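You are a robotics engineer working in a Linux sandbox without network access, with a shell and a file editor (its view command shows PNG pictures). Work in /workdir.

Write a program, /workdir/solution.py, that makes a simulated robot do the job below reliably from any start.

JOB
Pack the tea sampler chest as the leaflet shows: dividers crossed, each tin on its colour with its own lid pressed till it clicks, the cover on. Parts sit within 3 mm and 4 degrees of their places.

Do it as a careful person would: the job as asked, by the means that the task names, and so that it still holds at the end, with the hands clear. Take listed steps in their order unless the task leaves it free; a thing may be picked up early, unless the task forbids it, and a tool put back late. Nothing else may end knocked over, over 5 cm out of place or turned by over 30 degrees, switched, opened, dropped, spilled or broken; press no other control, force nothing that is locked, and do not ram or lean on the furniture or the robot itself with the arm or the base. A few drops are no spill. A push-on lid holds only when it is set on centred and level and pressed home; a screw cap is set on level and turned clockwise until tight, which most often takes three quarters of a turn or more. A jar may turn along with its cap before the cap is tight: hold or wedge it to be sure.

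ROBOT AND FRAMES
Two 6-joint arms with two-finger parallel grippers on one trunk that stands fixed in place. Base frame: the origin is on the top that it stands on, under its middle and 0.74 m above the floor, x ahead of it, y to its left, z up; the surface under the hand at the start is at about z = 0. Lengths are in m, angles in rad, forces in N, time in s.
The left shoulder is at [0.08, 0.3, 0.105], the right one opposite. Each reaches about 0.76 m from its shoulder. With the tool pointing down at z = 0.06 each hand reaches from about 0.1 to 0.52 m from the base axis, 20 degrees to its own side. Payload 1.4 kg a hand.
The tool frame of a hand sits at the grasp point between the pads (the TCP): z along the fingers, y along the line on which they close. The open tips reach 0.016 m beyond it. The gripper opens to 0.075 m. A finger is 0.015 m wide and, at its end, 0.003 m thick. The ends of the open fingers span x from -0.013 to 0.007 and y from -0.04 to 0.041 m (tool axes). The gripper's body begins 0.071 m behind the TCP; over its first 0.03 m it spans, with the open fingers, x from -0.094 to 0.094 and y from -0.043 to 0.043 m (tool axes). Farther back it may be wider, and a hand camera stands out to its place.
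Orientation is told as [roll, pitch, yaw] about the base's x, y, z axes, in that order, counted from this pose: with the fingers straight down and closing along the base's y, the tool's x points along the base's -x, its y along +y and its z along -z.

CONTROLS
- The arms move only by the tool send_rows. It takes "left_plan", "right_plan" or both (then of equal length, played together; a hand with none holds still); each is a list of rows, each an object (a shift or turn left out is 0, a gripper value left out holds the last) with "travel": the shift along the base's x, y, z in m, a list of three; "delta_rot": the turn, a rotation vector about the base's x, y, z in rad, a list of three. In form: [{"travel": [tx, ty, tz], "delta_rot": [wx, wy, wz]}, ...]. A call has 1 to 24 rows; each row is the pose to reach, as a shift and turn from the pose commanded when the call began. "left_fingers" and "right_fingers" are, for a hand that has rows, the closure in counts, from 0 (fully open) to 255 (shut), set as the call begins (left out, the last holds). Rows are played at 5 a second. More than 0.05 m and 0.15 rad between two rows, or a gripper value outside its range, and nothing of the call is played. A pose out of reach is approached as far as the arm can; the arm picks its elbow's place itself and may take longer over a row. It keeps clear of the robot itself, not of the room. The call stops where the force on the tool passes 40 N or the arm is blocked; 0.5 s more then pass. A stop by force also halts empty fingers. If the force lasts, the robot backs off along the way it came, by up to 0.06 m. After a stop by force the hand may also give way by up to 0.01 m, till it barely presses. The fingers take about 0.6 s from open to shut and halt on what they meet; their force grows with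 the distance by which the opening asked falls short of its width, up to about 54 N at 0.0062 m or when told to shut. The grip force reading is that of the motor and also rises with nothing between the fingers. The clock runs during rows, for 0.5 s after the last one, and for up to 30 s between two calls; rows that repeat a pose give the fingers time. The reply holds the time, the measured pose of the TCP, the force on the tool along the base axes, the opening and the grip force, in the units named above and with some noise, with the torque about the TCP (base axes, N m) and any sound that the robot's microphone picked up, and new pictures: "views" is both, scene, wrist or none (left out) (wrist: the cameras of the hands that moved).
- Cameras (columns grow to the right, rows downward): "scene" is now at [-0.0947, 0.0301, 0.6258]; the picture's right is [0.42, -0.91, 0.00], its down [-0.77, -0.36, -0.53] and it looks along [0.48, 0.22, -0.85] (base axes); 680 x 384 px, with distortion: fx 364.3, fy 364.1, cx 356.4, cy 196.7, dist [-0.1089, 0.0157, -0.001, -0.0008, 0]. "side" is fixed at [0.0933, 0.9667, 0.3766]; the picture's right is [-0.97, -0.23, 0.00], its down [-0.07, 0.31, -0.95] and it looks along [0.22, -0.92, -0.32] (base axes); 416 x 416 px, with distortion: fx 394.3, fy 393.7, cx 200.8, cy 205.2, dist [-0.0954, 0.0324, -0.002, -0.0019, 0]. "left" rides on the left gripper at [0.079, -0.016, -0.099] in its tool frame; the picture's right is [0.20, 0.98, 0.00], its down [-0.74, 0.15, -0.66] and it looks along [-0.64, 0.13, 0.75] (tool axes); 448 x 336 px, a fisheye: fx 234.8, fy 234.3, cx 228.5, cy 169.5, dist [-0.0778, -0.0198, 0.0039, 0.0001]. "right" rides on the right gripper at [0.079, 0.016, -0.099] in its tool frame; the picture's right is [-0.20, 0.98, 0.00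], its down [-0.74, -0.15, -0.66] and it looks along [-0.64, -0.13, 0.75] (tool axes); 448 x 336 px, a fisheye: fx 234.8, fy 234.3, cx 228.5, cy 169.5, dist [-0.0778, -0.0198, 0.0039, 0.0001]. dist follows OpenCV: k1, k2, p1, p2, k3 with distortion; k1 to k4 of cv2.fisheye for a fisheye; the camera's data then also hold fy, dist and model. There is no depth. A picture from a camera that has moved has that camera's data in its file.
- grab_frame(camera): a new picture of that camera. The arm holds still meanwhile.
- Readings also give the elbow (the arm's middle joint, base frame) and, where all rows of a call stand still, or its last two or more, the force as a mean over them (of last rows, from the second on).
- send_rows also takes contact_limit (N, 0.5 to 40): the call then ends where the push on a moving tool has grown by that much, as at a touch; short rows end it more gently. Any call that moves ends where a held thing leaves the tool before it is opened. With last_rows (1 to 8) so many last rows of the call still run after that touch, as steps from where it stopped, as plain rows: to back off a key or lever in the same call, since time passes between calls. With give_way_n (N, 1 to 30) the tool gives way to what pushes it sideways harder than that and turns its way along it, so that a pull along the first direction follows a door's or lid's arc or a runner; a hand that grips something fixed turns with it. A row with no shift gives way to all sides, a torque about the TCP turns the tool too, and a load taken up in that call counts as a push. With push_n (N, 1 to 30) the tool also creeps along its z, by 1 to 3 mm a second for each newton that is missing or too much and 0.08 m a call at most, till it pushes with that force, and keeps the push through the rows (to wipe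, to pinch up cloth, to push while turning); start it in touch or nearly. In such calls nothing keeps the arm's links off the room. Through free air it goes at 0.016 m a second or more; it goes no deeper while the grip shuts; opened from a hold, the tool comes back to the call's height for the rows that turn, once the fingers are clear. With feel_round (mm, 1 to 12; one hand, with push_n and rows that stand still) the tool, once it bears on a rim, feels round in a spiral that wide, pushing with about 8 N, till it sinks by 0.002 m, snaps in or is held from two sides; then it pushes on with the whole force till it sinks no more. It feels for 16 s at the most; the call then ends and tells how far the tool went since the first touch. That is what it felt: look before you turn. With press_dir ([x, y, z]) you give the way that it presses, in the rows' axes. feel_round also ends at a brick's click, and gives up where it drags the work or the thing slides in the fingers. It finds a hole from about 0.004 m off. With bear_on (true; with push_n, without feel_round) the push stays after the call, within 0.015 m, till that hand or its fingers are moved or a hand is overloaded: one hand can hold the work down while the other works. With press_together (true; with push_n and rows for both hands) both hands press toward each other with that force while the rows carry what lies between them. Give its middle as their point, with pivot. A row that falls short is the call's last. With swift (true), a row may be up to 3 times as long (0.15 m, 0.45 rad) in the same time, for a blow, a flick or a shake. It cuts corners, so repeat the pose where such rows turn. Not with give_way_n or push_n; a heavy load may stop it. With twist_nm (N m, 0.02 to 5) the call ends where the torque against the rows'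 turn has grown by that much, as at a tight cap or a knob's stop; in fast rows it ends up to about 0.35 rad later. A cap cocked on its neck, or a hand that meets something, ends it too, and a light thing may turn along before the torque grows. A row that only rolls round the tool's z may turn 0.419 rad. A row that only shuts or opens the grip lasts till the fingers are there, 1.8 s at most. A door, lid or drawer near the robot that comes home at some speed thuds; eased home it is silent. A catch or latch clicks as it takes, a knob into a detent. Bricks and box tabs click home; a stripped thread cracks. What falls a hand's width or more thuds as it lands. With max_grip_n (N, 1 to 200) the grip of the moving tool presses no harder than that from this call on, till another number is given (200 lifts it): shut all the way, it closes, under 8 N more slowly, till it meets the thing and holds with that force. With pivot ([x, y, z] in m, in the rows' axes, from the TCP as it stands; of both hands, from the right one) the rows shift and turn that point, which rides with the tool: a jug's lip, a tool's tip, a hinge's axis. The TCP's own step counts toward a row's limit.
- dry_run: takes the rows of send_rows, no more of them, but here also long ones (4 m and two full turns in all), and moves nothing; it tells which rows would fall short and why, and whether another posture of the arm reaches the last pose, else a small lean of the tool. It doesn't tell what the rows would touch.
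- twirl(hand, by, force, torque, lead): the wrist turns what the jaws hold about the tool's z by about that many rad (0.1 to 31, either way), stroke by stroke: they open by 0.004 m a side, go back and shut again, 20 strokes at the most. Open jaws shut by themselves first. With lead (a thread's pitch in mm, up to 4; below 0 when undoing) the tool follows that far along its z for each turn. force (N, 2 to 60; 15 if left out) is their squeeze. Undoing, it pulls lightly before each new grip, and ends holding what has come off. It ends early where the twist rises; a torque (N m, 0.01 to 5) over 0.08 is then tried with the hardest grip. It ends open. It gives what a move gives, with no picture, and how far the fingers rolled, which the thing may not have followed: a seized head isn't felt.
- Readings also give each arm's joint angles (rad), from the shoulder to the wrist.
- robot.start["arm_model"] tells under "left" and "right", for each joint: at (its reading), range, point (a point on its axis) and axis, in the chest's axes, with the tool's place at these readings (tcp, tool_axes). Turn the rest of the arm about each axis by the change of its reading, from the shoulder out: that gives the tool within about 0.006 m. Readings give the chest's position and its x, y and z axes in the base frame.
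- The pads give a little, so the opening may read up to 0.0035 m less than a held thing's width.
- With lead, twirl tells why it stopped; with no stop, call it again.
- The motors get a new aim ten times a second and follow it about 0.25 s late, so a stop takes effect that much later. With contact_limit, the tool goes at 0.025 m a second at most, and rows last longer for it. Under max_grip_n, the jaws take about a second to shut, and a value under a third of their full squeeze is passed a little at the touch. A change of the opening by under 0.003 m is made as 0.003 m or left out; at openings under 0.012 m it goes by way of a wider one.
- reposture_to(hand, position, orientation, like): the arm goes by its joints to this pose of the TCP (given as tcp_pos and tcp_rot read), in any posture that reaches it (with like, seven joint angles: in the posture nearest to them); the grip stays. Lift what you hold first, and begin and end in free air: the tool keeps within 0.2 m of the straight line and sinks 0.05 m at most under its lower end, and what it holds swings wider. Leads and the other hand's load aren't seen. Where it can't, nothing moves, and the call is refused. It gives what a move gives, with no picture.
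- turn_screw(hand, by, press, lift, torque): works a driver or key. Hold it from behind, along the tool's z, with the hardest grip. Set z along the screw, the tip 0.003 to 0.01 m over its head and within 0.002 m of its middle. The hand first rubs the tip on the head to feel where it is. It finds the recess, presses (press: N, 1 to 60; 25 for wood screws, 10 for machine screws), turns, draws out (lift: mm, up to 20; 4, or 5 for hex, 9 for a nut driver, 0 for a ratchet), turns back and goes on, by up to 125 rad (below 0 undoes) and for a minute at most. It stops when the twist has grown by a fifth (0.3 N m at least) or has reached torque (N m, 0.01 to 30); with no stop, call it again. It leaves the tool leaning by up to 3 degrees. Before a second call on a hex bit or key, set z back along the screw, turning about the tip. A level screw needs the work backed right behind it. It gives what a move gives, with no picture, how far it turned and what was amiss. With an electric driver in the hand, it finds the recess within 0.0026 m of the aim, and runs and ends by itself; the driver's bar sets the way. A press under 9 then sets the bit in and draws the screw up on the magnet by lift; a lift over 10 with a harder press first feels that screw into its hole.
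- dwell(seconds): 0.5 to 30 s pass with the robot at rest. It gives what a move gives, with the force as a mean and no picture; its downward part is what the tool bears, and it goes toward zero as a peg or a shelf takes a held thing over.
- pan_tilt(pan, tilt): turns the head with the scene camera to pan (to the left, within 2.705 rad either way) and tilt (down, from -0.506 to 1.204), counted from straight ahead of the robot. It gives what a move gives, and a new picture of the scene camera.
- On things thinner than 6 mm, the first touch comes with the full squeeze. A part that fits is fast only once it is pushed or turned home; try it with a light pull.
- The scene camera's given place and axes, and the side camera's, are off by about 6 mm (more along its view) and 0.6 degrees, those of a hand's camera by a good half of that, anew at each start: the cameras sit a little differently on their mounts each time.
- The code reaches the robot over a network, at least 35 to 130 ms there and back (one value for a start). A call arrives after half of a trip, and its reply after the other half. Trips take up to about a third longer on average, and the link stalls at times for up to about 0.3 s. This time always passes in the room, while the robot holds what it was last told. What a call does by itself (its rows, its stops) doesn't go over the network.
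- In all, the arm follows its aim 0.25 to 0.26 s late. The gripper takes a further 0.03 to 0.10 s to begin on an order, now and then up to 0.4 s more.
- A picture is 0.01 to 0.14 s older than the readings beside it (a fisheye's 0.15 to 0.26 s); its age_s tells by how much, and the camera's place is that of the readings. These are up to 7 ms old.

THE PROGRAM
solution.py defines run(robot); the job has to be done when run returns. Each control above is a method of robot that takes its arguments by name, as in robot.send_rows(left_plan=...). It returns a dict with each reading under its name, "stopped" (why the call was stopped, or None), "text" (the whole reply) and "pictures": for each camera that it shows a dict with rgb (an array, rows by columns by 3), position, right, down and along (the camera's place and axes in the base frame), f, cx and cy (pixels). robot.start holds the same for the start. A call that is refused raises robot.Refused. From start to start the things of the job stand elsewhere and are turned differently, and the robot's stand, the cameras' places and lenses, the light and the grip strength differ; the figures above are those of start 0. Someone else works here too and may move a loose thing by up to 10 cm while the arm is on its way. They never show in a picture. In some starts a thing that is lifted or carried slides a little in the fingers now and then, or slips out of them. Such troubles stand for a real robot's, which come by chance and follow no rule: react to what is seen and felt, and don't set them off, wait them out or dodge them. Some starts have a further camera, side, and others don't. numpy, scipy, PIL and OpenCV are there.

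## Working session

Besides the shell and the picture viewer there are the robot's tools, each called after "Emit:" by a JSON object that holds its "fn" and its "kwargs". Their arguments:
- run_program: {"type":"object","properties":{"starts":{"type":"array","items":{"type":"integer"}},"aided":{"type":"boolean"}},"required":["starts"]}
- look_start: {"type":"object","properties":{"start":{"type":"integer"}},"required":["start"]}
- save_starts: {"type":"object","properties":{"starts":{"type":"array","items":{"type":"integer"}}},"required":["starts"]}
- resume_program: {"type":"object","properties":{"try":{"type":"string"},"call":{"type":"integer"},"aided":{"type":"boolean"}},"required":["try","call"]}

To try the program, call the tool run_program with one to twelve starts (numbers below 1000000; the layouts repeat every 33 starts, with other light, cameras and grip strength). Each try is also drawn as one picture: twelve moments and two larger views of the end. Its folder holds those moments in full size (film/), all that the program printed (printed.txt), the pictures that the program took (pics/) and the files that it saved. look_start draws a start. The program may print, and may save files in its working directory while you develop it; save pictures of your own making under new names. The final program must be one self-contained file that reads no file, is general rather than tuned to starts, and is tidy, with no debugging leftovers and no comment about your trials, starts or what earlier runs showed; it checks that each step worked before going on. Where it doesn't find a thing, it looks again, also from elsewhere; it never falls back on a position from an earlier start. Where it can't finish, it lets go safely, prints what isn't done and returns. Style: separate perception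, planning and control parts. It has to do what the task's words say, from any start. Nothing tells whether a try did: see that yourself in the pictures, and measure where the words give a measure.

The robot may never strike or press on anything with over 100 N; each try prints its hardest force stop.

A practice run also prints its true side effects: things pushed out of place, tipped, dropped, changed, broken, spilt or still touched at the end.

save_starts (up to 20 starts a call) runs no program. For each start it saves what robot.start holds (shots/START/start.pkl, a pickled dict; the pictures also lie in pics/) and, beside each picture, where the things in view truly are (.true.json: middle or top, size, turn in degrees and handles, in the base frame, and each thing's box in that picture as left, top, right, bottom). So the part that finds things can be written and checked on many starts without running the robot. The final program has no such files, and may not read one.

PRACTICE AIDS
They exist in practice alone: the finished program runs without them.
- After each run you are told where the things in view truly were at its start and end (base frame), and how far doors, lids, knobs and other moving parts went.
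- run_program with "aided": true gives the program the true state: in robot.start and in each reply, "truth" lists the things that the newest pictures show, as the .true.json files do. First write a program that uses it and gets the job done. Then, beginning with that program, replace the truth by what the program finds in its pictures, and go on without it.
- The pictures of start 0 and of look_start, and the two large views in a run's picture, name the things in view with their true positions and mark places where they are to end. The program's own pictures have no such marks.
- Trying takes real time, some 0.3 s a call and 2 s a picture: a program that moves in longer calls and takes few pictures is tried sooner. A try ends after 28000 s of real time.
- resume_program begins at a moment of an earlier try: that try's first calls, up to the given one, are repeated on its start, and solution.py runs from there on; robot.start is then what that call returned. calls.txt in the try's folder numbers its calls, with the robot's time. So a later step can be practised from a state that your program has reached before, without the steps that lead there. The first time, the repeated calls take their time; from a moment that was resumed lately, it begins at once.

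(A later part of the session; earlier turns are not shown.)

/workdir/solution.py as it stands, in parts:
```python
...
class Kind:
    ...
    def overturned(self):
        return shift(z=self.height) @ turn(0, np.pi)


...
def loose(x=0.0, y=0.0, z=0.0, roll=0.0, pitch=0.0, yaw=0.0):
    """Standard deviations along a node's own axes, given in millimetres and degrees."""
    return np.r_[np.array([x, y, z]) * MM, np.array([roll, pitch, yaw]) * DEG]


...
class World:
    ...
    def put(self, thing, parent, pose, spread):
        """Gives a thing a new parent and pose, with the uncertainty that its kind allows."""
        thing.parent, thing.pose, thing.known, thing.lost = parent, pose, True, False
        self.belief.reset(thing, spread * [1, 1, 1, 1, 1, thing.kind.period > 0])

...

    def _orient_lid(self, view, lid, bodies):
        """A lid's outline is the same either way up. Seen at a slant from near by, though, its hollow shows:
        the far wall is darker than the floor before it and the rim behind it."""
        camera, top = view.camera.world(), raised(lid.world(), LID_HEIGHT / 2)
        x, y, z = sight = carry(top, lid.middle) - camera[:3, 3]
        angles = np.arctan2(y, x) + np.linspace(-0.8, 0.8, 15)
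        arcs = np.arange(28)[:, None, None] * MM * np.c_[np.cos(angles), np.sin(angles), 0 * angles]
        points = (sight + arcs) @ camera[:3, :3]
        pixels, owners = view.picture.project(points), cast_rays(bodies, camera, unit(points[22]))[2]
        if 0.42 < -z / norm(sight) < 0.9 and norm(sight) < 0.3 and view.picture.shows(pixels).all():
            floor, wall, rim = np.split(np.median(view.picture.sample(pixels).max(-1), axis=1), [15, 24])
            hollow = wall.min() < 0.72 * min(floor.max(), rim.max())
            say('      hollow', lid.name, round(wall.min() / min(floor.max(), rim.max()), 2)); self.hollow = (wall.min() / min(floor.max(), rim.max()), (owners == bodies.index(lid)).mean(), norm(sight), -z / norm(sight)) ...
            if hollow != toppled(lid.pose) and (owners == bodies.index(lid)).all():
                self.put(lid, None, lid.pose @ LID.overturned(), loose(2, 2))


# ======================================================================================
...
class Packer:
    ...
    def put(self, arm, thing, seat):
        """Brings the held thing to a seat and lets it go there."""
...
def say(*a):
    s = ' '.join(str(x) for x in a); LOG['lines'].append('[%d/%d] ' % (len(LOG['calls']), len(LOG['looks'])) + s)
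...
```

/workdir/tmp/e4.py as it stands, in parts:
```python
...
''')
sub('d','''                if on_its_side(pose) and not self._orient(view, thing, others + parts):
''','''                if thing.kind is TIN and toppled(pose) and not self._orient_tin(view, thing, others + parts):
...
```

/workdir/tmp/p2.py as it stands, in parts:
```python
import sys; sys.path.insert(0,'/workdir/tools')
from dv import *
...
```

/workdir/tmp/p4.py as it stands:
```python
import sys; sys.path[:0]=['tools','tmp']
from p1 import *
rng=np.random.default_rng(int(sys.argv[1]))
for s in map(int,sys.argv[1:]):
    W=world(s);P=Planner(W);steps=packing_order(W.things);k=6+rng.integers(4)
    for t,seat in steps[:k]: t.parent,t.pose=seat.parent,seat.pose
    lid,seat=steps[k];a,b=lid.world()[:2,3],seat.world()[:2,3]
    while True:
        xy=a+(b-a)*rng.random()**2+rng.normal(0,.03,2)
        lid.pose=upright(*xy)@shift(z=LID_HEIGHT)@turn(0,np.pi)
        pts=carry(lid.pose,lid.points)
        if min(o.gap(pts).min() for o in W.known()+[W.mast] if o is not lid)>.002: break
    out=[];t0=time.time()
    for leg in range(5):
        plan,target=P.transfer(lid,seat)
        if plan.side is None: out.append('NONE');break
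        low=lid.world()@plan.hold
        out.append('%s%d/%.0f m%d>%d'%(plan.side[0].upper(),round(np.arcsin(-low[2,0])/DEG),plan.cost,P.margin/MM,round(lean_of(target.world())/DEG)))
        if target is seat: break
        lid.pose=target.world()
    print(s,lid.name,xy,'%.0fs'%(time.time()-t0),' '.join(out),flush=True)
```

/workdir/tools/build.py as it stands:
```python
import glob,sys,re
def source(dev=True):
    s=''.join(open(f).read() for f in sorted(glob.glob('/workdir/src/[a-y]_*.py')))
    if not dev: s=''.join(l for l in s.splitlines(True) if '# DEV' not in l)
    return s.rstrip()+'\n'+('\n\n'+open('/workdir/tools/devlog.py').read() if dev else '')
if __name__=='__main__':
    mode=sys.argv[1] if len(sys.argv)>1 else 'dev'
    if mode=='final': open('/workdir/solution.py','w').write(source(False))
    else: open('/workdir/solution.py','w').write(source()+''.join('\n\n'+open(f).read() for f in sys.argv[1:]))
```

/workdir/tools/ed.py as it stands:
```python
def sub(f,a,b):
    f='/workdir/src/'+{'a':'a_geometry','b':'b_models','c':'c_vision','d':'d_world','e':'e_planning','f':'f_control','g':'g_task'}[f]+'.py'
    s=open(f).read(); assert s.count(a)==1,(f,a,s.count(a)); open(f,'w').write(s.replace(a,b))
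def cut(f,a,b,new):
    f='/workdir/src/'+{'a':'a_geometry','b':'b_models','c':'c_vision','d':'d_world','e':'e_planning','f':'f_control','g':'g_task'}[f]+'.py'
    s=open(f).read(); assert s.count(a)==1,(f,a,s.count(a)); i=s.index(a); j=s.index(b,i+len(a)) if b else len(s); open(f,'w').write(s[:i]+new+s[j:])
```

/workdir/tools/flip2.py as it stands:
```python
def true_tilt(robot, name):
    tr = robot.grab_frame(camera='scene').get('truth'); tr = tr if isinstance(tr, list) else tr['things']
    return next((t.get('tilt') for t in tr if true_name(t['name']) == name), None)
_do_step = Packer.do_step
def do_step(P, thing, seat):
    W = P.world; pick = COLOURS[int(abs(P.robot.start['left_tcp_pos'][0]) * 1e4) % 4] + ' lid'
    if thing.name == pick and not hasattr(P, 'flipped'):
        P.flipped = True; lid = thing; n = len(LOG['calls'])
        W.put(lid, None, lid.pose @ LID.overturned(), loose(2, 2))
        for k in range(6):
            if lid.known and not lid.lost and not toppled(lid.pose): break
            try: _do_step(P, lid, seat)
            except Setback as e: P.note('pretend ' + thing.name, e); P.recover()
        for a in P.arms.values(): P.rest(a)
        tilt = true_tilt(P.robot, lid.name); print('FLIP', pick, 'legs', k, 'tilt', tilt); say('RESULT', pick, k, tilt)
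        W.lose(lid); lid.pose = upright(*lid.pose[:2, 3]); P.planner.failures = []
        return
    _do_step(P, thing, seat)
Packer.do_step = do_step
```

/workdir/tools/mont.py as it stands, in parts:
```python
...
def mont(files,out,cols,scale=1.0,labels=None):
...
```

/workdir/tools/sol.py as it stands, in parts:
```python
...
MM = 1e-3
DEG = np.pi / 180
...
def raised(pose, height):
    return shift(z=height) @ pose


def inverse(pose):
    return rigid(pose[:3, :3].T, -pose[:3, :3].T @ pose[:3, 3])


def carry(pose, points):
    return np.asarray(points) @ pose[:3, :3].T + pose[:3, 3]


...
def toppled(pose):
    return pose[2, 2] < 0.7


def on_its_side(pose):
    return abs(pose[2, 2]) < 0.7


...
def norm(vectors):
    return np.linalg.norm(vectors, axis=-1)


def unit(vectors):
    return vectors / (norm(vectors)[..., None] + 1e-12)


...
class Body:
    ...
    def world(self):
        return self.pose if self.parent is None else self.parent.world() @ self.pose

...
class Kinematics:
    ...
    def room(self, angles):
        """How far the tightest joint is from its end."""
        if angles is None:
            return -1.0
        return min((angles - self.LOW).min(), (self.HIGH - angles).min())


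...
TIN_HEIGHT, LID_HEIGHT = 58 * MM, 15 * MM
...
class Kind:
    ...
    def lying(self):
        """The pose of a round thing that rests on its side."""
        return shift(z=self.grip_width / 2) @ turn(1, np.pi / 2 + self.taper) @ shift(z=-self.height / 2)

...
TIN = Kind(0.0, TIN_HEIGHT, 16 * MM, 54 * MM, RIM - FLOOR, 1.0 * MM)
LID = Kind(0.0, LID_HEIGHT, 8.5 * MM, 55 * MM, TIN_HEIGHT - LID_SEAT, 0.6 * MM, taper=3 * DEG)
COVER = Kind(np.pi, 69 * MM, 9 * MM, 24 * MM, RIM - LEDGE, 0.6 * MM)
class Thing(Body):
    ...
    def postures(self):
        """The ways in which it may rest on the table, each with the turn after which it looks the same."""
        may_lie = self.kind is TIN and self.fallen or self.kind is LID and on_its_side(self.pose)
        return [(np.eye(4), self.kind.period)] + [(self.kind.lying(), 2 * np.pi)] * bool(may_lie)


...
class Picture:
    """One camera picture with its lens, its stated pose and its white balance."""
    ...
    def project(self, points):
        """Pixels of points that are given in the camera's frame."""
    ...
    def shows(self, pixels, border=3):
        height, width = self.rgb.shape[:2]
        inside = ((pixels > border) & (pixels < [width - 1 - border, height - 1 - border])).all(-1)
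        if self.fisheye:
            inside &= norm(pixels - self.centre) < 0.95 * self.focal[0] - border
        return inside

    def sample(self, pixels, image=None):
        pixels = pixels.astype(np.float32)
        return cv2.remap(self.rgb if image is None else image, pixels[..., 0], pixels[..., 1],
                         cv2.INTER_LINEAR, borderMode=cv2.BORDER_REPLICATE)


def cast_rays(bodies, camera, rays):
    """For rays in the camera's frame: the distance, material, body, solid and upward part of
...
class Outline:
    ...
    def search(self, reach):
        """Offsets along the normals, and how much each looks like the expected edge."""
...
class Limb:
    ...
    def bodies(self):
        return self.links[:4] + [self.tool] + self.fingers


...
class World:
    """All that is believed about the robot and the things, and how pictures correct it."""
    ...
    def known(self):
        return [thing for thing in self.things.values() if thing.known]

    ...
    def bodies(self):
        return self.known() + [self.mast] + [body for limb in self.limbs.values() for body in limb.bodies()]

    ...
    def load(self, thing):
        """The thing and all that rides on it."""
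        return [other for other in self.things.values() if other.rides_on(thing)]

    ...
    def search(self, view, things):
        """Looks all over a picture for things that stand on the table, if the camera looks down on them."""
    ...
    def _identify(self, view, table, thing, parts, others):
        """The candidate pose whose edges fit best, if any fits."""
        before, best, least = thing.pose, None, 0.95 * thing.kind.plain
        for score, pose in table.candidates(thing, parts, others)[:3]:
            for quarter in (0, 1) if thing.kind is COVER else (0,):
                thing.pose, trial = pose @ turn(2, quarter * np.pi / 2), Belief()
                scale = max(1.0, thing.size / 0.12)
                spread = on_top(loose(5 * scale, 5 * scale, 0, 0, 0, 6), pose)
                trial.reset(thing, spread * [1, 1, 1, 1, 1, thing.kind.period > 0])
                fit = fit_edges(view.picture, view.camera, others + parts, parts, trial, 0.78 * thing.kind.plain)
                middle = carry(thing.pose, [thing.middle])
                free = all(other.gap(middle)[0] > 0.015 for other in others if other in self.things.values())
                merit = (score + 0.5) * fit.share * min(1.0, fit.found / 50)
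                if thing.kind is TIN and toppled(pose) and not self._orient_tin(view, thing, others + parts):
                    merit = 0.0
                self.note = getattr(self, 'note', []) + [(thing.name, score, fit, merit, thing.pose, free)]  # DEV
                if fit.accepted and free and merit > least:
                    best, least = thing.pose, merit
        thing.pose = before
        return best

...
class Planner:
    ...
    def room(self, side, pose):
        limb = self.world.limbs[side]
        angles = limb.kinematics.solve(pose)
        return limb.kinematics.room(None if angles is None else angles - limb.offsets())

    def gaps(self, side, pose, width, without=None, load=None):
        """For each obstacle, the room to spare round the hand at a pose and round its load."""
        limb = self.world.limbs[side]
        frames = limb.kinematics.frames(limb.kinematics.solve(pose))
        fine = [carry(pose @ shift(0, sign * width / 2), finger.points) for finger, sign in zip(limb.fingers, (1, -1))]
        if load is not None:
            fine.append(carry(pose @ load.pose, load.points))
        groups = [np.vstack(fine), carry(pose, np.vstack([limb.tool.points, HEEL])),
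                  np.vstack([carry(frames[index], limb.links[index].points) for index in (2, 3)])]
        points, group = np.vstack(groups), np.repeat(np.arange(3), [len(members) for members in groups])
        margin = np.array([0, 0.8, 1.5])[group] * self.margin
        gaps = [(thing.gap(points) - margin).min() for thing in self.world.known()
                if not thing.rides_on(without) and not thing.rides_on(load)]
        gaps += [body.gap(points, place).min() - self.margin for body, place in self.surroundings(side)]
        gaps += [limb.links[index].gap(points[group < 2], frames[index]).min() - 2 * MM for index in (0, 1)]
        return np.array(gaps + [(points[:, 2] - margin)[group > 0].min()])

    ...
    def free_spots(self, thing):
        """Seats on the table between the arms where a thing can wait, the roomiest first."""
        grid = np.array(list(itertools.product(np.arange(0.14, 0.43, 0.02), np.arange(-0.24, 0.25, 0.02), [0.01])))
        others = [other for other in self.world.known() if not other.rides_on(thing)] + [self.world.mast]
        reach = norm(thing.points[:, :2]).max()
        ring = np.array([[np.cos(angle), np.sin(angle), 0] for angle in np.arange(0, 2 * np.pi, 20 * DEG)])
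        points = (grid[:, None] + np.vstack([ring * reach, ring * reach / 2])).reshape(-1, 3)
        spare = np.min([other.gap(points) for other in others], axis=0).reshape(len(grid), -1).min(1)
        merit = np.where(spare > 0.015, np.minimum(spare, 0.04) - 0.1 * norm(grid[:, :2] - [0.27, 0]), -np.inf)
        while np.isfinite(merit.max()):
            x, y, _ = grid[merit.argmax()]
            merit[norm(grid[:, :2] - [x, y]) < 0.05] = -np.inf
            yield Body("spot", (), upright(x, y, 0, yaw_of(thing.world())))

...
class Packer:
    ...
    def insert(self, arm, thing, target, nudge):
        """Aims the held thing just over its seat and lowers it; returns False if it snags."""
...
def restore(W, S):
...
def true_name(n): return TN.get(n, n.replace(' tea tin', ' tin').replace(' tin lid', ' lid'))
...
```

```bash
cd /workdir && sed -n '/^\[411\/133\] blue/,/^\[506\/167\] blue/p' runs/053_start20/notes.txt | grep -v "home\|look" | cut -c1-200
```

```text
[411/133] blue lid right 145 3.3 spot [0.  0.  6.9] 180 93
[418/135]       truth bl [-1.5 -0.7 -0.5] yaw 0 tilt 180/180
[421/136]       truth bl [-1.  -0.  -0.5] yaw 0 tilt 180/180
[423/137]       truth bl [-0.7  0.6 -0.5] yaw 0 tilt 180/180
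[427/137]   grip miss [-0.2  0.1 -0.2 -0.1 -0.4 -0.1]
[430/138]       truth bl [-0.5  0.5  0.4] yaw 0 tilt 180/180
[433/140]       truth bl [0.5 3.3 0.8] yaw 0 tilt 92/93
[436/141]       truth bl [0.6 4.3 0.2] yaw 0 tilt 93/94
[438/142]       truth bl [ 0.5  4.2 -0.1] yaw 0 tilt 93/94
[438/142]   set [0.9 0.5 0.7] [0.7 0.5 0.4 0.3 0.  0.3]
[438/142]   down [0.7 0.5 0.4 0.3 0.  0.3]
[442/143]       truth bl [ -9.4 -24.8  19.5] yaw 0 tilt 93/180
[442/143]   left [ 0.7  0.5  0.  -0.  -0.  -0. ] True
[442/143] red tin right 40 19.6 seat [ 0.  0. 42.] 0 0
[445/145]       truth bl [ 2.9 -0.5 -0.5] yaw 0 tilt 0/180
[448/146]       truth bl [ 2.8 -0.7 -0.5] yaw 0 tilt 0/180
[450/147]       truth bl [ 2.8 -0.8 -0.5] yaw 0 tilt 0/180
[450/147]   grip miss [ 0.4 -0.2  0.4 -0.3 -0.1 -0.2]
[453/148]       truth rt [-0.5 -1.2  0.5] yaw 0 tilt 1/0 | bl [ 2.8 -0.8 -0.5] yaw 0 tilt 0/180
[456/150]       truth rt [-0.6 -1.4  1.2] yaw 0 tilt 0/1 | bl [ 2.7 -0.6 -0.5] yaw 0 tilt 0/180
[459/151]       truth rt [-0.4 -1.4  0.8] yaw 0 tilt 1/2 | bl [ 2.8 -0.6 -0.5] yaw 0 tilt 0/180
[463/152]       truth rt [ 0.3 -0.9  0.3] yaw 0 tilt 0/2 | bl [ 2.6 -0.6 -0.5] yaw 0 tilt 0/180
[463/152]   aim [-1.  -0.5 38.7] [-1.2 -0.3 39.3 -0.3  0.   0.1]
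[464/152]   lower 26 [-2.4 -0.9 21.8 -0.5  0.5  0.1]
[465/152]   lower 4 [-2.1 -0.7  3.9 -0.4  0.3  0.1]
[467/153]       truth rt [ 0.3 -1.4  0.5] yaw 0 tilt 0/1 | bl [ 2.6 -0.7 -0.5] yaw 0 tilt 0/180
[467/153]   set [-0.1  0.3  0.2] [ 0.1  0.4  1.5 -0.1 -0.3  0.1]
[467/153]   down [ 0.1  0.4  1.5 -0.1 -0.3  0.1]
[471/154]       truth bl [ 2.8 -0.4 -0.5] yaw 0 tilt 0/180
[471/154]   left [-0.6  0.   0.   0.   0.   0. ] False
[471/154] blue lid left 30 1.9 seat [0.  0.  6.5] 0 0
[477/155]       hollow blue lid 0.49
[477/156]       truth bl [ 2.7 -0.4 -0.5] yaw 0 tilt 180/180
[477/156] blue lid left 145 3.0 spot [ 0.  -0.   6.9] 180 93
[480/158]       truth bl [ 0.6  2.1 -0.5] yaw 0 tilt 180/180
[483/159]       truth bl [-0.1  2.  -0.5] yaw 0 tilt 180/180
[485/160]       truth bl [-0.2  1.9 -0.5] yaw 0 tilt 180/180
[485/160]   grip miss [-0.7 -0.7 -1.2 -0.2 -0.3  0. ]
[488/161]       truth bl [0.3 2.  0.6] yaw 0 tilt 180/180
[491/163]       truth bl [ 0.7 -1.   0.7] yaw 0 tilt 93/93
[494/164]       truth bl [-1.  -0.7 -0. ] yaw 0 tilt 93/93
[496/165]       truth bl [-1.2 -0.9 -0.1] yaw 0 tilt 92/93
[496/165]   set [ 0.  -0.4  0.7] [-0.5 -0.1  0.4 -0.5 -0.2 -0.2]
[496/165]   down [-0.5 -0.1  0.4 -0.5 -0.2 -0.2]
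[500/166]       truth bl [-13.2  28.1  19.5] yaw 0 tilt 93/180
[500/166]   left [-0.5 -0.1  0.  -0.  -0.  -0. ] True
[506/167]       truth bl [-13.   28.3  19.5] yaw 0 tilt 93/180
[506/167]   survey []
[506/167] blue lid left 115 1.1 spot [0.  0.  6.9] 93 93
```

```bash
cd /workdir && cat > tmp/q1.py <<'EOF'
import glob,re
for f in sorted(glob.glob('runs/0[45][0-9]_start*/notes.txt')):
    L=open(f).read().split('\n'); cur=None
    for i,l in enumerate(L):
        m=re.search(r'\] (\w+) lid (left|right) (\d+) \S+ spot (\[.*\])( \d+ \d+)?',l)
        if m: cur=m.group(1)[0]+'l',m.group(3),m.group(5)
        if '   down' in l and cur:
            t=lambda seq: next((re.search(cur[0]+r' \[[^|]*tilt (\S+)',x).group(1) for x in seq if 'truth' in x and re.search(cur[0]+r' \[',x)),None)
            print(f[5:17],cur,t(L[i:i-8:-1]),l.split('down')[1],'->',t(L[i:i+4]),[x.split()[-1] for x in L[i:i+5] if '  left' in x]); cur=None
EOF
python3 tmp/q1.py
```

```text
040_start94/ ('yl', '5', ' 0 0') 0/0  [ 0.8  0.5 -0.   0.1 -0.1  0. ] -> None ['False']
049_start134 ('gl', '145', ' 180 90') 90/90  [ 4.4  1.   0.5  0.3 -1.7  1.2] -> 91/94 ['False']
049_start134 ('gl', '75', ' 91 90') 90/90  [-0.   1.   0.5  0.1  0.  -0.1] -> 90/180 ['False']
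049_start134 ('gl', '145', ' 180 90') 90/91  [ 0.3 -1.1 -0.   0.2  0.  -0. ] -> 90/94 ['False']
050_start1/n ('yl', '145', ' 180 93') 93/87  [ 0.6  1.7  0.6  0.1 -0.2  0.3] -> 93/180 ['False']
050_start1/n ('gl', '135', ' 180 93') 93/86  [-0.   1.   1.8  0.1  0.  -0.3] -> 93/180 ['False']
050_start1/n ('gl', '145', ' 180 93') 93/94  [ 1.8  0.2  0.2  0.2 -0.4 -0.1] -> 93/90 ['False']
050_start1/n ('gl', '45', ' 93 0') 1/4  [-0.1  0.2 15.3 -0.1 -1.4 -1. ] -> None []
050_start12/ ('rl', '135', ' 180 93') 93/86  [-0.7 -0.1  2.1 -0.2  0.2 -0.2] -> None ['False']
050_start12/ ('bl', '135', ' 180 93') None  [ 0.9  1.3  2.6  0.4 -0.1  0.1] -> None ['False']
050_start5/n ('yl', '145', ' 180 93') 93/87  [ 1.9  0.1 -0.3  0.5 -0.1  0.1] -> 93/180 ['False']
050_start5/n ('gl', '135', ' 180 93') 180/0  [-0.1  0.3  0.2  0.2  0.3 -0.1] -> None ['False']
050_start5/n ('gl', '135', ' 180 93') 93/87  [-0.1 -0.6  4.6 -0.3  0.1 -0.3] -> 93/180 ['True']
050_start5/n ('gl', '135', ' 180 93') 93/93  [-0.1  0.6 11.2  0.4  0.1  0.1] -> None ['False']
050_start5/n ('bl', '145', ' 180 93') None  [ 1.3  0.9 -0.   0.  -0.2  0.1] -> None ['False']
053_start1/n ('bl', '145', ' 180 93') 93/87  [-0.   0.2  0.   0.1  0.1  0.1] -> 93/180 ['True']
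053_start1/n ('bl', '145', ' 180 93') 93/93  [-0.   0.5 -0.1 -0.1 -0.   0.2] -> 93/90 ['False']
053_start1/n ('bl', '35', ' 93 0') 4/2  [ 0.1  1.   4.8 -1.7  3.2 -0.3] -> None ['False']
053_start12/ ('gl', '135', ' 180 93') 93/87  [ 2.1 -0.8  3.6 -0.5 -0.4  0.1] -> 93/180 ['True']
053_start12/ ('gl', '135', ' 180 93') 92/93  [ 1.9 -1.   4.4 -0.5 -0.9  0. ] -> 91/90 ['False']
053_start12/ ('gl', '35', ' 91 0') 1/2  [-1.4  1.   3.4  0.3  0.5  0. ] -> None ['False']
053_start20/ ('bl', '145', ' 180 93') 93/86  [-0.6  0.   0.6  0.3 -0.2 -0.3] -> 93/180 ['True']
053_start20/ ('bl', '145', ' 180 93') 93/94  [0.7 0.5 0.4 0.3 0.  0.3] -> 93/180 ['True']
053_start20/ ('bl', '145', ' 180 93') 92/93  [-0.5 -0.1  0.4 -0.5 -0.2 -0.2] -> 93/180 ['True']
053_start27/ ('gl', '165', ' 180 180') 180/2  [-0.9 -0.7 -1.2  0.   0.  -0.1] -> None ['False']
053_start27/ ('gl', '135', ' 180 93') 93/80  [-1.5 -0.1  2.3 -0.   0.4  0.1] -> None ['False']
053_start27/ ('gl', '165', ' 180 180') 180/179  [-0.3  0.4  0.2 -0.1  0.2  0.2] -> 180/180 ['False']
053_start27/ ('gl', '175', ' 180 180') 180/178  [ 0.1  1.  -0.2  0.3  0.  -0.1] -> 180/180 ['False']
053_start27/ ('gl', '175', ' 180 180') 180/179  [-0.1  0.1  0.2 -0.   0.2 -0.3] -> 180/180 ['False']
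053_start27/ ('gl', '175', ' 180 180') 180/179  [-0.6  0.9  0.   0.3  0.   0.2] -> 180/180 ['False']
053_start27/ ('gl', '175', ' 180 180') 180/179  [ 0.2 -0.2  0.3  0.1 -0.1 -0.1] -> None ['False']
053_start27/ ('gl', '175', ' 180 180') 180/179  [ 0.4  0.7 -0.3  0.3  0.   0.1] -> 180/180 ['False']
053_start27/ ('gl', '175', ' 180 180') 180/179  [-0.   0.1 -0.2 -0.   0.   0. ] -> 180/180 ['False']
053_start27/ ('gl', '175', ' 180 180') 180/179  [-0.2 -0.4 -0.   0.2  0.2 -0.3] -> None ['False']
053_start27/ ('gl', '175', ' 180 180') 180/179  [-0.3  0.6 -0.   0.4  0.1  0.1] -> 180/180 ['False']
053_start27/ ('gl', '175', ' 180 180') 180/179  [-0.  -0.4  0.1  0.2  0.2 -0.2] -> 180/180 ['False']
053_start27/ ('gl', '175', ' 180 180') 180/179  [ 0.1 -0.1 -0.1  0.2  0.1  0.2] -> 180/180 ['False']
053_start27/ ('gl', '175', ' 180 180') 180/178  [0.3 0.2 0.  0.5 0.1 0. ] -> 180/180 ['False']
053_start27/ ('gl', '175', ' 180 180') 180/179  [ 0.3  0.8 -0.   0.1  0.  -0.1] -> None ['False']
053_start5/n ('yl', '145', ' 180 93') 93/87  [ 1.3 -0.5 -0.5  0.1 -0.4 -0.2] -> None ['True']
053_start5/n ('yl', '145', ' 180 93') 93/94  [-0.3  0.   0.4 -0.   0.1  0. ] -> 93/94 ['False']
053_start5/n ('yl', '35', ' 93 0') 1/5  [ 1.3 -0.2  4.2 -0.1  0.5 -0.1] -> None ['False']
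053_start9/n ('rl', '135', ' 180 93') 93/86  [ 0.4  1.   2.6  0.3  0.  -0.2] -> 93/180 ['True']
053_start9/n ('rl', '145', ' 180 93') 93/94  [-0.2  0.   0.2 -0.2  0.3 -0. ] -> 93/94 ['False']
053_start9/n ('rl', '35', ' 93 0') 0/1  [ 3.   0.1  3.  -0.5  0.2  0.2] -> None ['False']
```

```bash
cd /workdir && cat > tmp/e10.py <<'EOF'
import sys; sys.path.insert(0,'/workdir/tools')
from ed import *
sub('b','''        may_lie = self.kind is TIN and self.fallen or self.kind is LID and on_its_side(self.pose)
        return [(np.eye(4), self.kind.period)] + [(self.kind.lying(), 2 * np.pi)] * bool(may_lie)
''','''        return [(np.eye(4), self.kind.period)] + [(TIN.lying(), 2 * np.pi)] * (self.fallen and self.kind is TIN)
''')
sub('b','taper=3 * DEG','taper=2 * DEG')
sub('e','[(points[:, 2] - margin)[group > 0].min()]','[points[group > 0, 2].min() - 2 * MM]')
sub('e','''        """Seats on the table between the arms where a thing can wait, the roomiest first."""
''','''        """Seats on the table between the arms where a thing can wait, the roomiest first;
        turning a lid over takes much more room."""
''')
sub('e','''        merit = np.where(spare > 0.015, np.minimum(spare, 0.04) - 0.1 * norm(grid[:, :2] - [0.27, 0]), -np.inf)
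''','''        ample = 0.14 if thing.kind is LID and toppled(thing.world()) else 0.04
        merit = np.where(spare > 0.015, np.minimum(spare, ample) - 0.1 * norm(grid[:, :2] - [0.27, 0]), -np.inf)
''')
sub('d',"if thing.kind is TIN and toppled(pose) and not","if on_its_side(pose) and not")
EOF
python3 tmp/e10.py; (timeout 570 python3 tmp/p4.py $(seq 0 16) > tmp/pa.txt 2>&1 &) ; timeout 570 python3 tmp/p4.py $(seq 17 32) > tmp/pb.txt 2>&1; sleep 3; cat tmp/pa.txt tmp/pb.txt
```

```text
0 blue lid [ 0.24 -0.12] 17s R45/3 m10>92 L57/6 m10>0 L20/1 m10>0
1 green lid [ 0.36 -0.09] 15s R45/2 m10>92 L57/6 m10>0 R30/2 m10>0
2 yellow lid [ 0.28 -0.11] 29s L-35/4 m10>92 R7/1 m10>92 R54/5 m10>0 R20/1 m10>0
3 blue lid [ 0.26 -0.32] 24s R-35/8 m10>92 L54/9 m10>0 L30/2 m10>0
4 red lid [0.13 0.12] 86s R15/0 m10>180 R-35/14 m5>92 L57/7 m10>0 L20/1 m10>0
5 green lid [ 0.21 -0.16] 19s R45/3 m10>92 L57/7 m10>0 R20/1 m10>0
6 yellow lid [0.13 0.01] 20s R45/2 m10>92 L57/6 m10>0 L20/1 m10>0
7 green lid [0.28 0.01] 17s R45/2 m10>92 L57/6 m10>0 L20/1 m10>0
8 green lid [0.36 0.02] 18s R45/2 m10>92 L57/6 m10>0 L20/1 m10>0
9 yellow lid [ 0.51 -0.16] 12s R45/2 m10>92 L57/6 m10>0 R20/1 m10>0
10 red lid [0.39 0.16] 17s L-35/4 m10>92 R57/9 m10>0 L20/1 m10>0
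11 blue lid [0.24 0.1 ] 25s R45/2 m10>92 L57/6 m10>0 R20/1 m10>0
12 yellow lid [ 0.49 -0.26] 9s R45/3 m10>92 L57/6 m10>0 R20/1 m10>0
13 blue lid [0.36 0.05] 28s R45/2 m10>92 L57/6 m10>0 R20/1 m10>0
14 blue lid [ 0.42 -0.04] 20s R45/2 m10>92 L57/6 m10>0 L20/1 m10>0
15 blue lid [ 0.31 -0.22] 15s R45/2 m10>92 L57/6 m10>0 L20/2 m10>0
16 blue lid [ 0.36 -0.13] 110s R5/1 m10>180 L-35/8 m10>92 R-3/2 m10>92 R57/6 m10>0 R20/1 m10>0
17 green lid [ 0.18 -0.23] 17s R-35/5 m10>92 L57/7 m10>0 R20/1 m10>0
18 blue lid [ 0.34 -0.06] 18s R45/2 m10>92 L57/6 m10>0 R20/1 m10>0
19 red lid [ 0.3  -0.24] 24s R45/2 m10>92 L54/9 m10>0 R20/1 m10>0
20 green lid [ 0.23 -0.11] 16s R45/3 m10>92 L57/5 m10>0 L30/2 m10>0
21 yellow lid [ 0.48 -0.1 ] 12s R45/2 m10>92 L57/6 m10>0 R20/1 m10>0
22 red lid [0.36 0.17] 17s R45/2 m10>92 L57/6 m10>0 R30/2 m10>0
23 yellow lid [0.27 0.04] 23s R45/3 m10>92 L57/7 m10>0 L10/1 m10>0
24 green lid [0.08 0.14] 22s R45/3 m10>92 L57/6 m10>0 L20/1 m10>0
25 green lid [ 0.11 -0.09] 234s R15/0 m10>180 R15/0 m10>180 R15/0 m10>180 R15/0 m10>180 R15/0 m10>180
26 blue lid [ 0.07 -0.46] 30s R-35/11 m10>92 L7/1 m10>92 L57/8 m10>0 L30/2 m10>0
27 red lid [ 0.36 -0.12] 16s R45/3 m10>92 L57/6 m10>0 L10/1 m10>0
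28 green lid [ 0.35 -0.01] 19s R45/2 m10>92 L57/6 m10>0 R20/1 m10>0
29 green lid [ 0.46 -0.36] 11s R45/3 m10>92 L57/6 m10>0 R20/1 m10>0
30 blue lid [ 0.09 -0.06] 27s L-35/4 m10>92 R57/9 m10>0 R20/1 m10>0
31 green lid [ 0.36 -0.21] 15s R45/2 m10>92 L57/6 m10>0 L20/1 m10>0
32 green lid [0.38 0.04] 23s R45/3 m10>92 L57/6 m10>0 L20/1 m10>0
```

```bash
cd /workdir && cat tmp/h4.py; cat tools/mont.py | head -30
```

```text
import sys; sys.path.insert(0,'/workdir/tools')
from dv import *
out=[]
for pat in sys.argv[1:]:
  for d in sorted(glob.glob('/workdir/runs/'+pat)):
    if not os.path.exists(d+'/log.pkl'): continue
    L=pickle.load(open(d+'/log.pkl','rb')); W=World(L['start'])
    for i,(name,shot,b,call,a) in enumerate(L['looks']):
        if name=='scene': continue
        restore(W,a); cam=W.limbs[name].camera; v=None
        for t in W.known():
            if t.kind is not LID or t.parent is not None or t.lost or norm(t.world()[:3,3]-cam.world()[:3,3])>.3: continue
            v=v or View(Picture(shot),cam)
            W.hollow=(0,0); on_its_side(t.pose) or W._orient_lid(v,t,W.bodies())
            if W.hollow[1]==1: out.append((*W.hollow,t.name,d[-12:],i))
out.sort(); print(len(out))
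for o in out[:6]+out[-3:]: print('%.2f %.1f %.2f %.0f'%o[:4],*o[4:])
print(np.percentile([o[0] for o in out],[1,5,50,95]))
import sys,cv2,numpy as np
def mont(files,out,cols,scale=1.0,labels=None):
    ims=[cv2.imread(f) if isinstance(f,str) else f for f in files]
    ims=[cv2.resize(i,None,fx=scale,fy=scale,interpolation=cv2.INTER_AREA if scale<1 else cv2.INTER_CUBIC) for i in ims]
    h=max(i.shape[0] for i in ims); w=max(i.shape[1] for i in ims)
    rows=(len(ims)+cols-1)//cols
    M=np.zeros((rows*h,cols*w,3),np.uint8)
    for k,i in enumerate(ims):
        r,c=divmod(k,cols); M[r*h:r*h+i.shape[0],c*w:c*w+i.shape[1]]=i
        lab=labels[k] if labels else (files[k].replace('/pics','')[-28:] if isinstance(files[k],str) else str(k))
        cv2.putText(M,lab,(c*w+3,r*h+12),cv2.FONT_HERSHEY_SIMPLEX,0.42,(0,255,255),1)
    cv2.imwrite(out,M)
if __name__=='__main__':
    mont(sys.argv[4:],sys.argv[1],int(sys.argv[2]),float(sys.argv[3]))
```

```bash
cd /workdir && cat > tmp/h5.py <<'EOF'
import sys; sys.path.insert(0,'/workdir/tools')
from dv import *
import re
ims=[];labs=[]
for run,n in (('053_start5',6),('053_start27',2),('053_start20',3),('053_start12',4),('053_start1',1),('053_start9',2)):
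    d='/workdir/runs/'+run; L=pickle.load(open(d+'/log.pkl','rb')); W=World(L['start'])
    for l in [l for l in L['lines'] if 'hollow' in l][:n]:
        m=re.match(r'\[\d+/(\d+)\]\s+hollow (\w+ lid) (\S+)',l); name,shot,b,call,a=L['looks'][int(m.group(1))]
        restore(W,a); t=W.things[m.group(2)]; pic=Picture(shot); cam=W.limbs[name].camera
        u=pic.project(carry(inverse(cam.world())@t.world(),t.points)); c=u.mean(0); r=np.abs(u-c).max()*1.2
        M=np.array([[100/r,0,100-c[0]*100/r],[0,100/r,100-c[1]*100/r]])
        ims.append(cv2.rotate(cv2.warpAffine(pic.rgb[:,:,::-1].astype('uint8'),M,(200,200),flags=cv2.INTER_CUBIC),cv2.ROTATE_180)); labs.append(run[4:]+' '+m.group(3))
mont(ims,'/workdir/tmp/m.png',6,1,labs)
EOF
python3 tmp/h5.py
```

```text
(no output)
```

View /workdir/tmp/m.png

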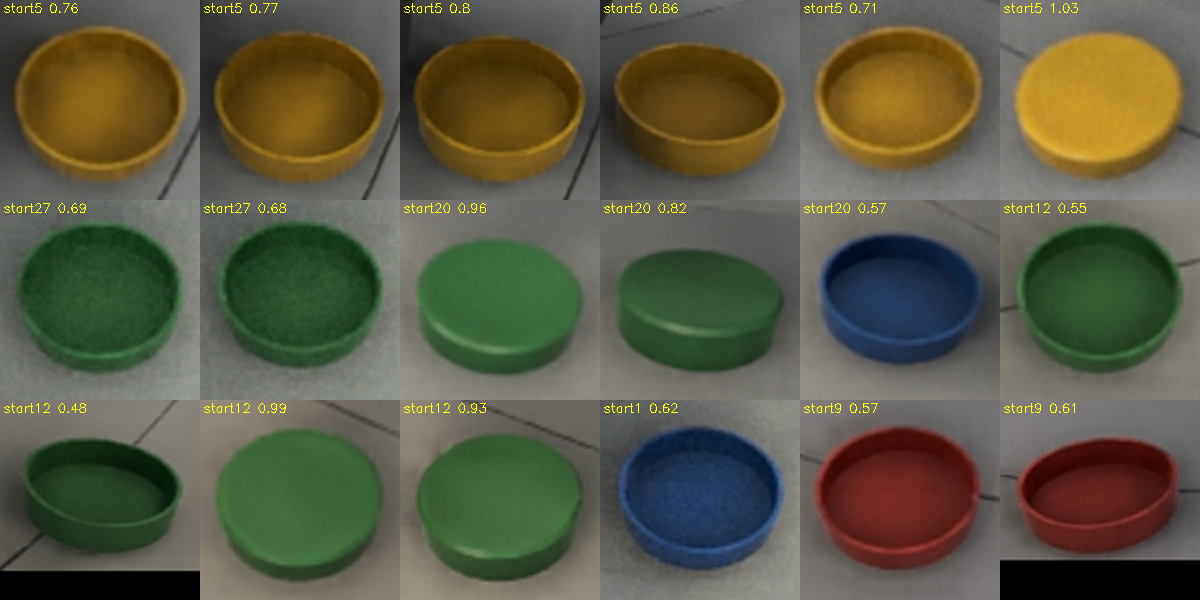

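```bash
cd /workdir && ls -d runs/*/log.pkl | wc -l && cat > tmp/h6.py <<'EOF'
import sys; sys.path.insert(0,'/workdir/tools')
from dv import *
out=[]
for pat in sys.argv[2:]:
  for d in sorted(glob.glob('/workdir/runs/'+pat)):
    if not os.path.exists(d+'/log.pkl'): continue
    L=pickle.load(open(d+'/log.pkl','rb')); W=World(L['start'])
    for i,(name,shot,b,call,a) in enumerate(L['looks']):
        if name=='scene' or call==0: continue
        try: restore(W,a)
        except Exception as e: break
        cam=W.limbs[name].camera; pic=None
        tr=L['calls'][call-1][2].get('truth'); tr=tr if isinstance(tr,list) else (tr or {}).get('things',[]); T={true_name(t['name']):t for t in tr}
        for t in W.known():
            if t.kind is not LID or t.parent is not None or t.lost or on_its_side(t.pose): continue
            camera=cam.world(); sight=carry(raised(t.world(),LID_HEIGHT/2),t.middle)-camera[:3,3]
            if norm(sight)>.3 or -sight[2]/norm(sight)<.4: continue
            if not tr and d.split('/')[-1]>='046': continue
            if tr and t.name not in T: continue
            tilt=(T[t.name].get('tilt') or 0) if tr else 0
            if 10<tilt<170: continue
            pic=pic or Picture(shot)
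            ang=np.arctan2(sight[1],sight[0])+np.linspace(-np.pi,np.pi,48,endpoint=False)
            pts=(sight+np.arange(0,31,.5)[:,None,None]*MM*np.c_[np.cos(ang),np.sin(ang),0*ang])@camera[:3,:3]
            px=pic.project(pts)
            if not pic.shows(px).all(): continue
            own=cast_rays(W.bodies(),camera,unit(pts[48]))[2]==W.bodies().index(t)
            if own.mean()<.9: continue
            out.append(dict(run=d[-12:],look=i,name=t.name,over=tilt>90,dist=norm(sight),slope=-sight[2]/norm(sight),rgb=pic.sample(px).astype('float16')))
pickle.dump(out,open(sys.argv[1],'wb')); print(len(out),sum(o['over'] for o in out))
EOF
(python3 tmp/h6.py tmp/h6a.pkl '04[0-4]_*' > tmp/pa.txt 2>&1 &); python3 tmp/h6.py tmp/h6b.pkl '04[7-9]_*' '05*' '039_*' '038_*'; sleep 20; cat tmp/pa.txt
```

```text
181
714 86
878 0
```

```bash
cd /workdir && cat > tmp/h7.py <<'EOF'
import pickle,numpy as np
D=pickle.load(open('tmp/h6a.pkl','rb'))+pickle.load(open('tmp/h6b.pkl','rb'))
y=np.array([d['over'] for d in D])
def feats(d):
    rgb=d['rgb'].astype('float32'); mx=rgb.max(-1); ch=np.ptp(rgb,axis=-1)
    F={}
    for nm,v in (('ch',ch),('mx',mx)):
        ratio=v[38:50].min(0)/v[48:58].max(0).clip(1)
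        for q in (25,50,75): F[nm+str(q)]=np.percentile(ratio,q)
        F[nm+'far']=np.median(ratio[12:36]); F[nm+'near']=np.median(np.r_[ratio[:8],ratio[40:]]); F[nm+'side']=np.median(np.r_[ratio[8:17],ratio[32:41]])
        r2=v[30:50].min(0)/v[48:58].max(0).clip(1); F[nm+'wide']=np.median(r2)
        r3=v[36:50].min(0)/np.minimum(v[48:58].max(0),v[:30].max(0)).clip(1); F[nm+'valley']=np.median(r3); F[nm+'valleyfar']=np.median(r3[12:36])
        r4=v[36:50].min(0)/np.sqrt(v[48:58].max(0)*v[:30].mean(0)).clip(1); F[nm+'geo']=np.median(r4)
        F[nm+'centre']=np.median(v[36:48].min(0))/v[:16].mean()
    return F
Fs=[feats(d) for d in D]
for k in Fs[0]:
    v=np.array([f[k] for f in Fs]); print('%-12s'%k,'over',np.percentile(v[y],[50,90,97,100]).round(2),'up',np.percentile(v[~y],[0,.3,1,5,50]).round(2))
EOF
python3 tmp/h7.py
```

```text
ch25         over [0.71 0.78 0.83 0.91] up [0.66 0.73 0.77 0.84 0.92]
ch50         over [0.79 0.86 0.9  0.96] up [0.78 0.85 0.87 0.9  0.94]
ch75         over [0.86 0.92 0.96 0.98] up [0.86 0.89 0.9  0.93 0.97]
chfar        over [0.83 0.9  0.95 0.97] up [0.77 0.83 0.86 0.88 0.93]
chnear       over [0.75 0.85 0.9  0.98] up [0.56 0.66 0.7  0.8  0.96]
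chside       over [0.75 0.84 0.86 0.93] up [0.65 0.88 0.9  0.92 0.95]
chwide       over [0.78 0.84 0.9  0.96] up [0.77 0.85 0.86 0.9  0.94]
chvalley     over [0.79 0.86 0.91 0.96] up [0.8  0.86 0.88 0.91 0.94]
chvalleyfar  over [0.82 0.9  0.94 0.97] up [0.78 0.83 0.86 0.88 0.93]
chgeo        over [0.76 0.83 0.88 0.92] up [0.67 0.75 0.78 0.83 0.9 ]
chcentre     over [0.7  0.81 0.85 0.96] up [0.67 0.72 0.75 0.8  0.9 ]
mx25         over [0.46 0.56 0.6  0.68] up [0.53 0.56 0.59 0.73 0.92]
mx50         over [0.56 0.7  0.74 0.78] up [0.68 0.7  0.74 0.8  0.96]
mx75         over [0.66 0.79 0.84 0.96] up [0.81 0.83 0.87 0.92 0.98]
mxfar        over [0.5  0.61 0.75 0.77] up [0.54 0.57 0.6  0.74 0.97]
mxnear       over [0.67 0.8  0.87 0.97] up [0.75 0.76 0.79 0.83 0.95]
mxside       over [0.51 0.65 0.7  0.79] up [0.68 0.71 0.76 0.82 0.97]
mxwide       over [0.55 0.68 0.73 0.77] up [0.67 0.69 0.73 0.8  0.96]
mxvalley     over [0.62 0.71 0.76 0.85] up [0.85 0.88 0.89 0.92 0.97]
mxvalleyfar  over [0.56 0.68 0.75 0.88] up [0.71 0.78 0.8  0.86 0.97]
mxgeo        over [0.61 0.71 0.76 0.81] up [0.78 0.82 0.84 0.88 0.94]
mxcentre     over [0.63 0.72 0.74 0.88] up [0.8  0.84 0.86 0.9  0.95]
```

```bash
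cd /workdir && cat > tmp/h8.py <<'EOF'
import pickle,numpy as np
D=pickle.load(open('tmp/h6a.pkl','rb'))+pickle.load(open('tmp/h6b.pkl','rb'))
y=np.array([d['over'] for d in D])
for cut in ([30,49],[34,49],[36,49],[34,50],[32,51]):
  v=[]
  for d in D:
    a,b,c=np.split(d['rgb'].astype('float32')[:58].max(-1),cut); v.append(np.median(b.min(0)/np.minimum(a.max(0),c.max(0)).clip(1)))
  v=np.array(v); print(cut,'over',np.sort(v[y])[-6:].round(2),'up',np.sort(v[~y])[:6].round(2))
for i in np.argsort(-v*y)[:4]: print(v[i],{k:x for k,x in D[i].items() if k!='rgb'})
for i in np.argsort(v+y)[:4]: print(v[i],{k:x for k,x in D[i].items() if k!='rgb'})
EOF
python3 tmp/h8.py
```

```text
[30, 49] over [0.73 0.73 0.76 0.76 0.77 0.82] up [0.85 0.87 0.88 0.88 0.89 0.89]
[34, 49] over [0.73 0.73 0.76 0.76 0.77 0.85] up [0.85 0.87 0.88 0.88 0.89 0.89]
[36, 49] over [0.73 0.75 0.76 0.77 0.77 0.86] up [0.85 0.87 0.88 0.89 0.89 0.89]
[34, 50] over [0.73 0.73 0.75 0.76 0.77 0.84] up [0.86 0.87 0.88 0.88 0.88 0.88]
[32, 51] over [0.72 0.73 0.75 0.76 0.77 0.83] up [0.87 0.88 0.88 0.88 0.88 0.88]
0.82967496 {'run': 's/053_start5', 'look': 154, 'name': 'yellow lid', 'over': True, 'dist': np.float64(0.13820483264984923), 'slope': np.float64(0.5909599883000962)}
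0.7746403 {'run': 's/050_start5', 'look': 16, 'name': 'yellow lid', 'over': True, 'dist': np.float64(0.21733604303744508), 'slope': np.float64(0.7645358116275459)}
0.75706923 {'run': 's/050_start5', 'look': 15, 'name': 'yellow lid', 'over': True, 'dist': np.float64(0.21022778277058998), 'slope': np.float64(0.7656933548207485)}
0.7528542 {'run': 's/053_start5', 'look': 158, 'name': 'yellow lid', 'over': True, 'dist': np.float64(0.21428212953526168), 'slope': np.float64(0.9965333976760462)}
0.8673633 {'run': '042_start218', 'look': 208, 'name': 'blue lid', 'over': False, 'dist': np.float64(0.13910424255286954), 'slope': np.float64(0.5165309817112169)}
0.8751395 {'run': '042_start251', 'look': 188, 'name': 'blue lid', 'over': False, 'dist': np.float64(0.13184156779281903), 'slope': np.float64(0.5570211809431733)}
0.88021946 {'run': '/039_start88', 'look': 106, 'name': 'green lid', 'over': False, 'dist': np.float64(0.1297043175335858), 'slope': np.float64(0.5338431081428059)}
0.88123304 {'run': '/040_start98', 'look': 98, 'name': 'green lid', 'over': False, 'dist': np.float64(0.13201850160665163), 'slope': np.float64(0.6114923797249171)}
```

```bash
cd /workdir && cat > tmp/e11.py <<'EOF'
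import sys; sys.path.insert(0,'/workdir/tools')
from ed import *
cut('d','    def _orient_lid(self, view, lid, bodies):',None,'''    def _orient_lid(self, view, lid, bodies):
        """A lid's outline is the same either way up. From near by, though, its hollow shows
        as a dark ring between its floor and its rim."""
        camera = view.camera.world()
        sight = carry(lid.world(), lid.middle) + [0, 0, LID_HEIGHT / 2] - camera[:3, 3]
        rings = (sight + np.arange(0, 29, 0.5)[:, None, None] * MM * lid.solids[0].radial) @ camera[:3, :3]
        pixels, owners = view.picture.project(rings), cast_rays(bodies, camera, unit(rings[48]))[2]
        clear = view.picture.shows(pixels).all() and np.mean(owners == bodies.index(lid)) > 0.9
        if clear and norm(sight) < min(0.3, -2.5 * sight[2]):
            floor, wall, rim = np.split(view.picture.sample(pixels).max(-1) + 1, [30, 50])
            hollow = np.median(wall.min(0) / np.minimum(floor.max(0), rim.max(0))) < 0.82
            say('      hollow', lid.name, round(float(np.median(wall.min(0) / np.minimum(floor.max(0), rim.max(0)))), 2))  # DEV
            if hollow != toppled(lid.pose):
                self.put(lid, None, lid.pose @ LID.overturned(), loose(2, 2))


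''')
EOF
python3 tmp/e11.py; python3 tools/build.py tools/flip2.py; python3 -m py_compile solution.py
```

```text
(no output)
```

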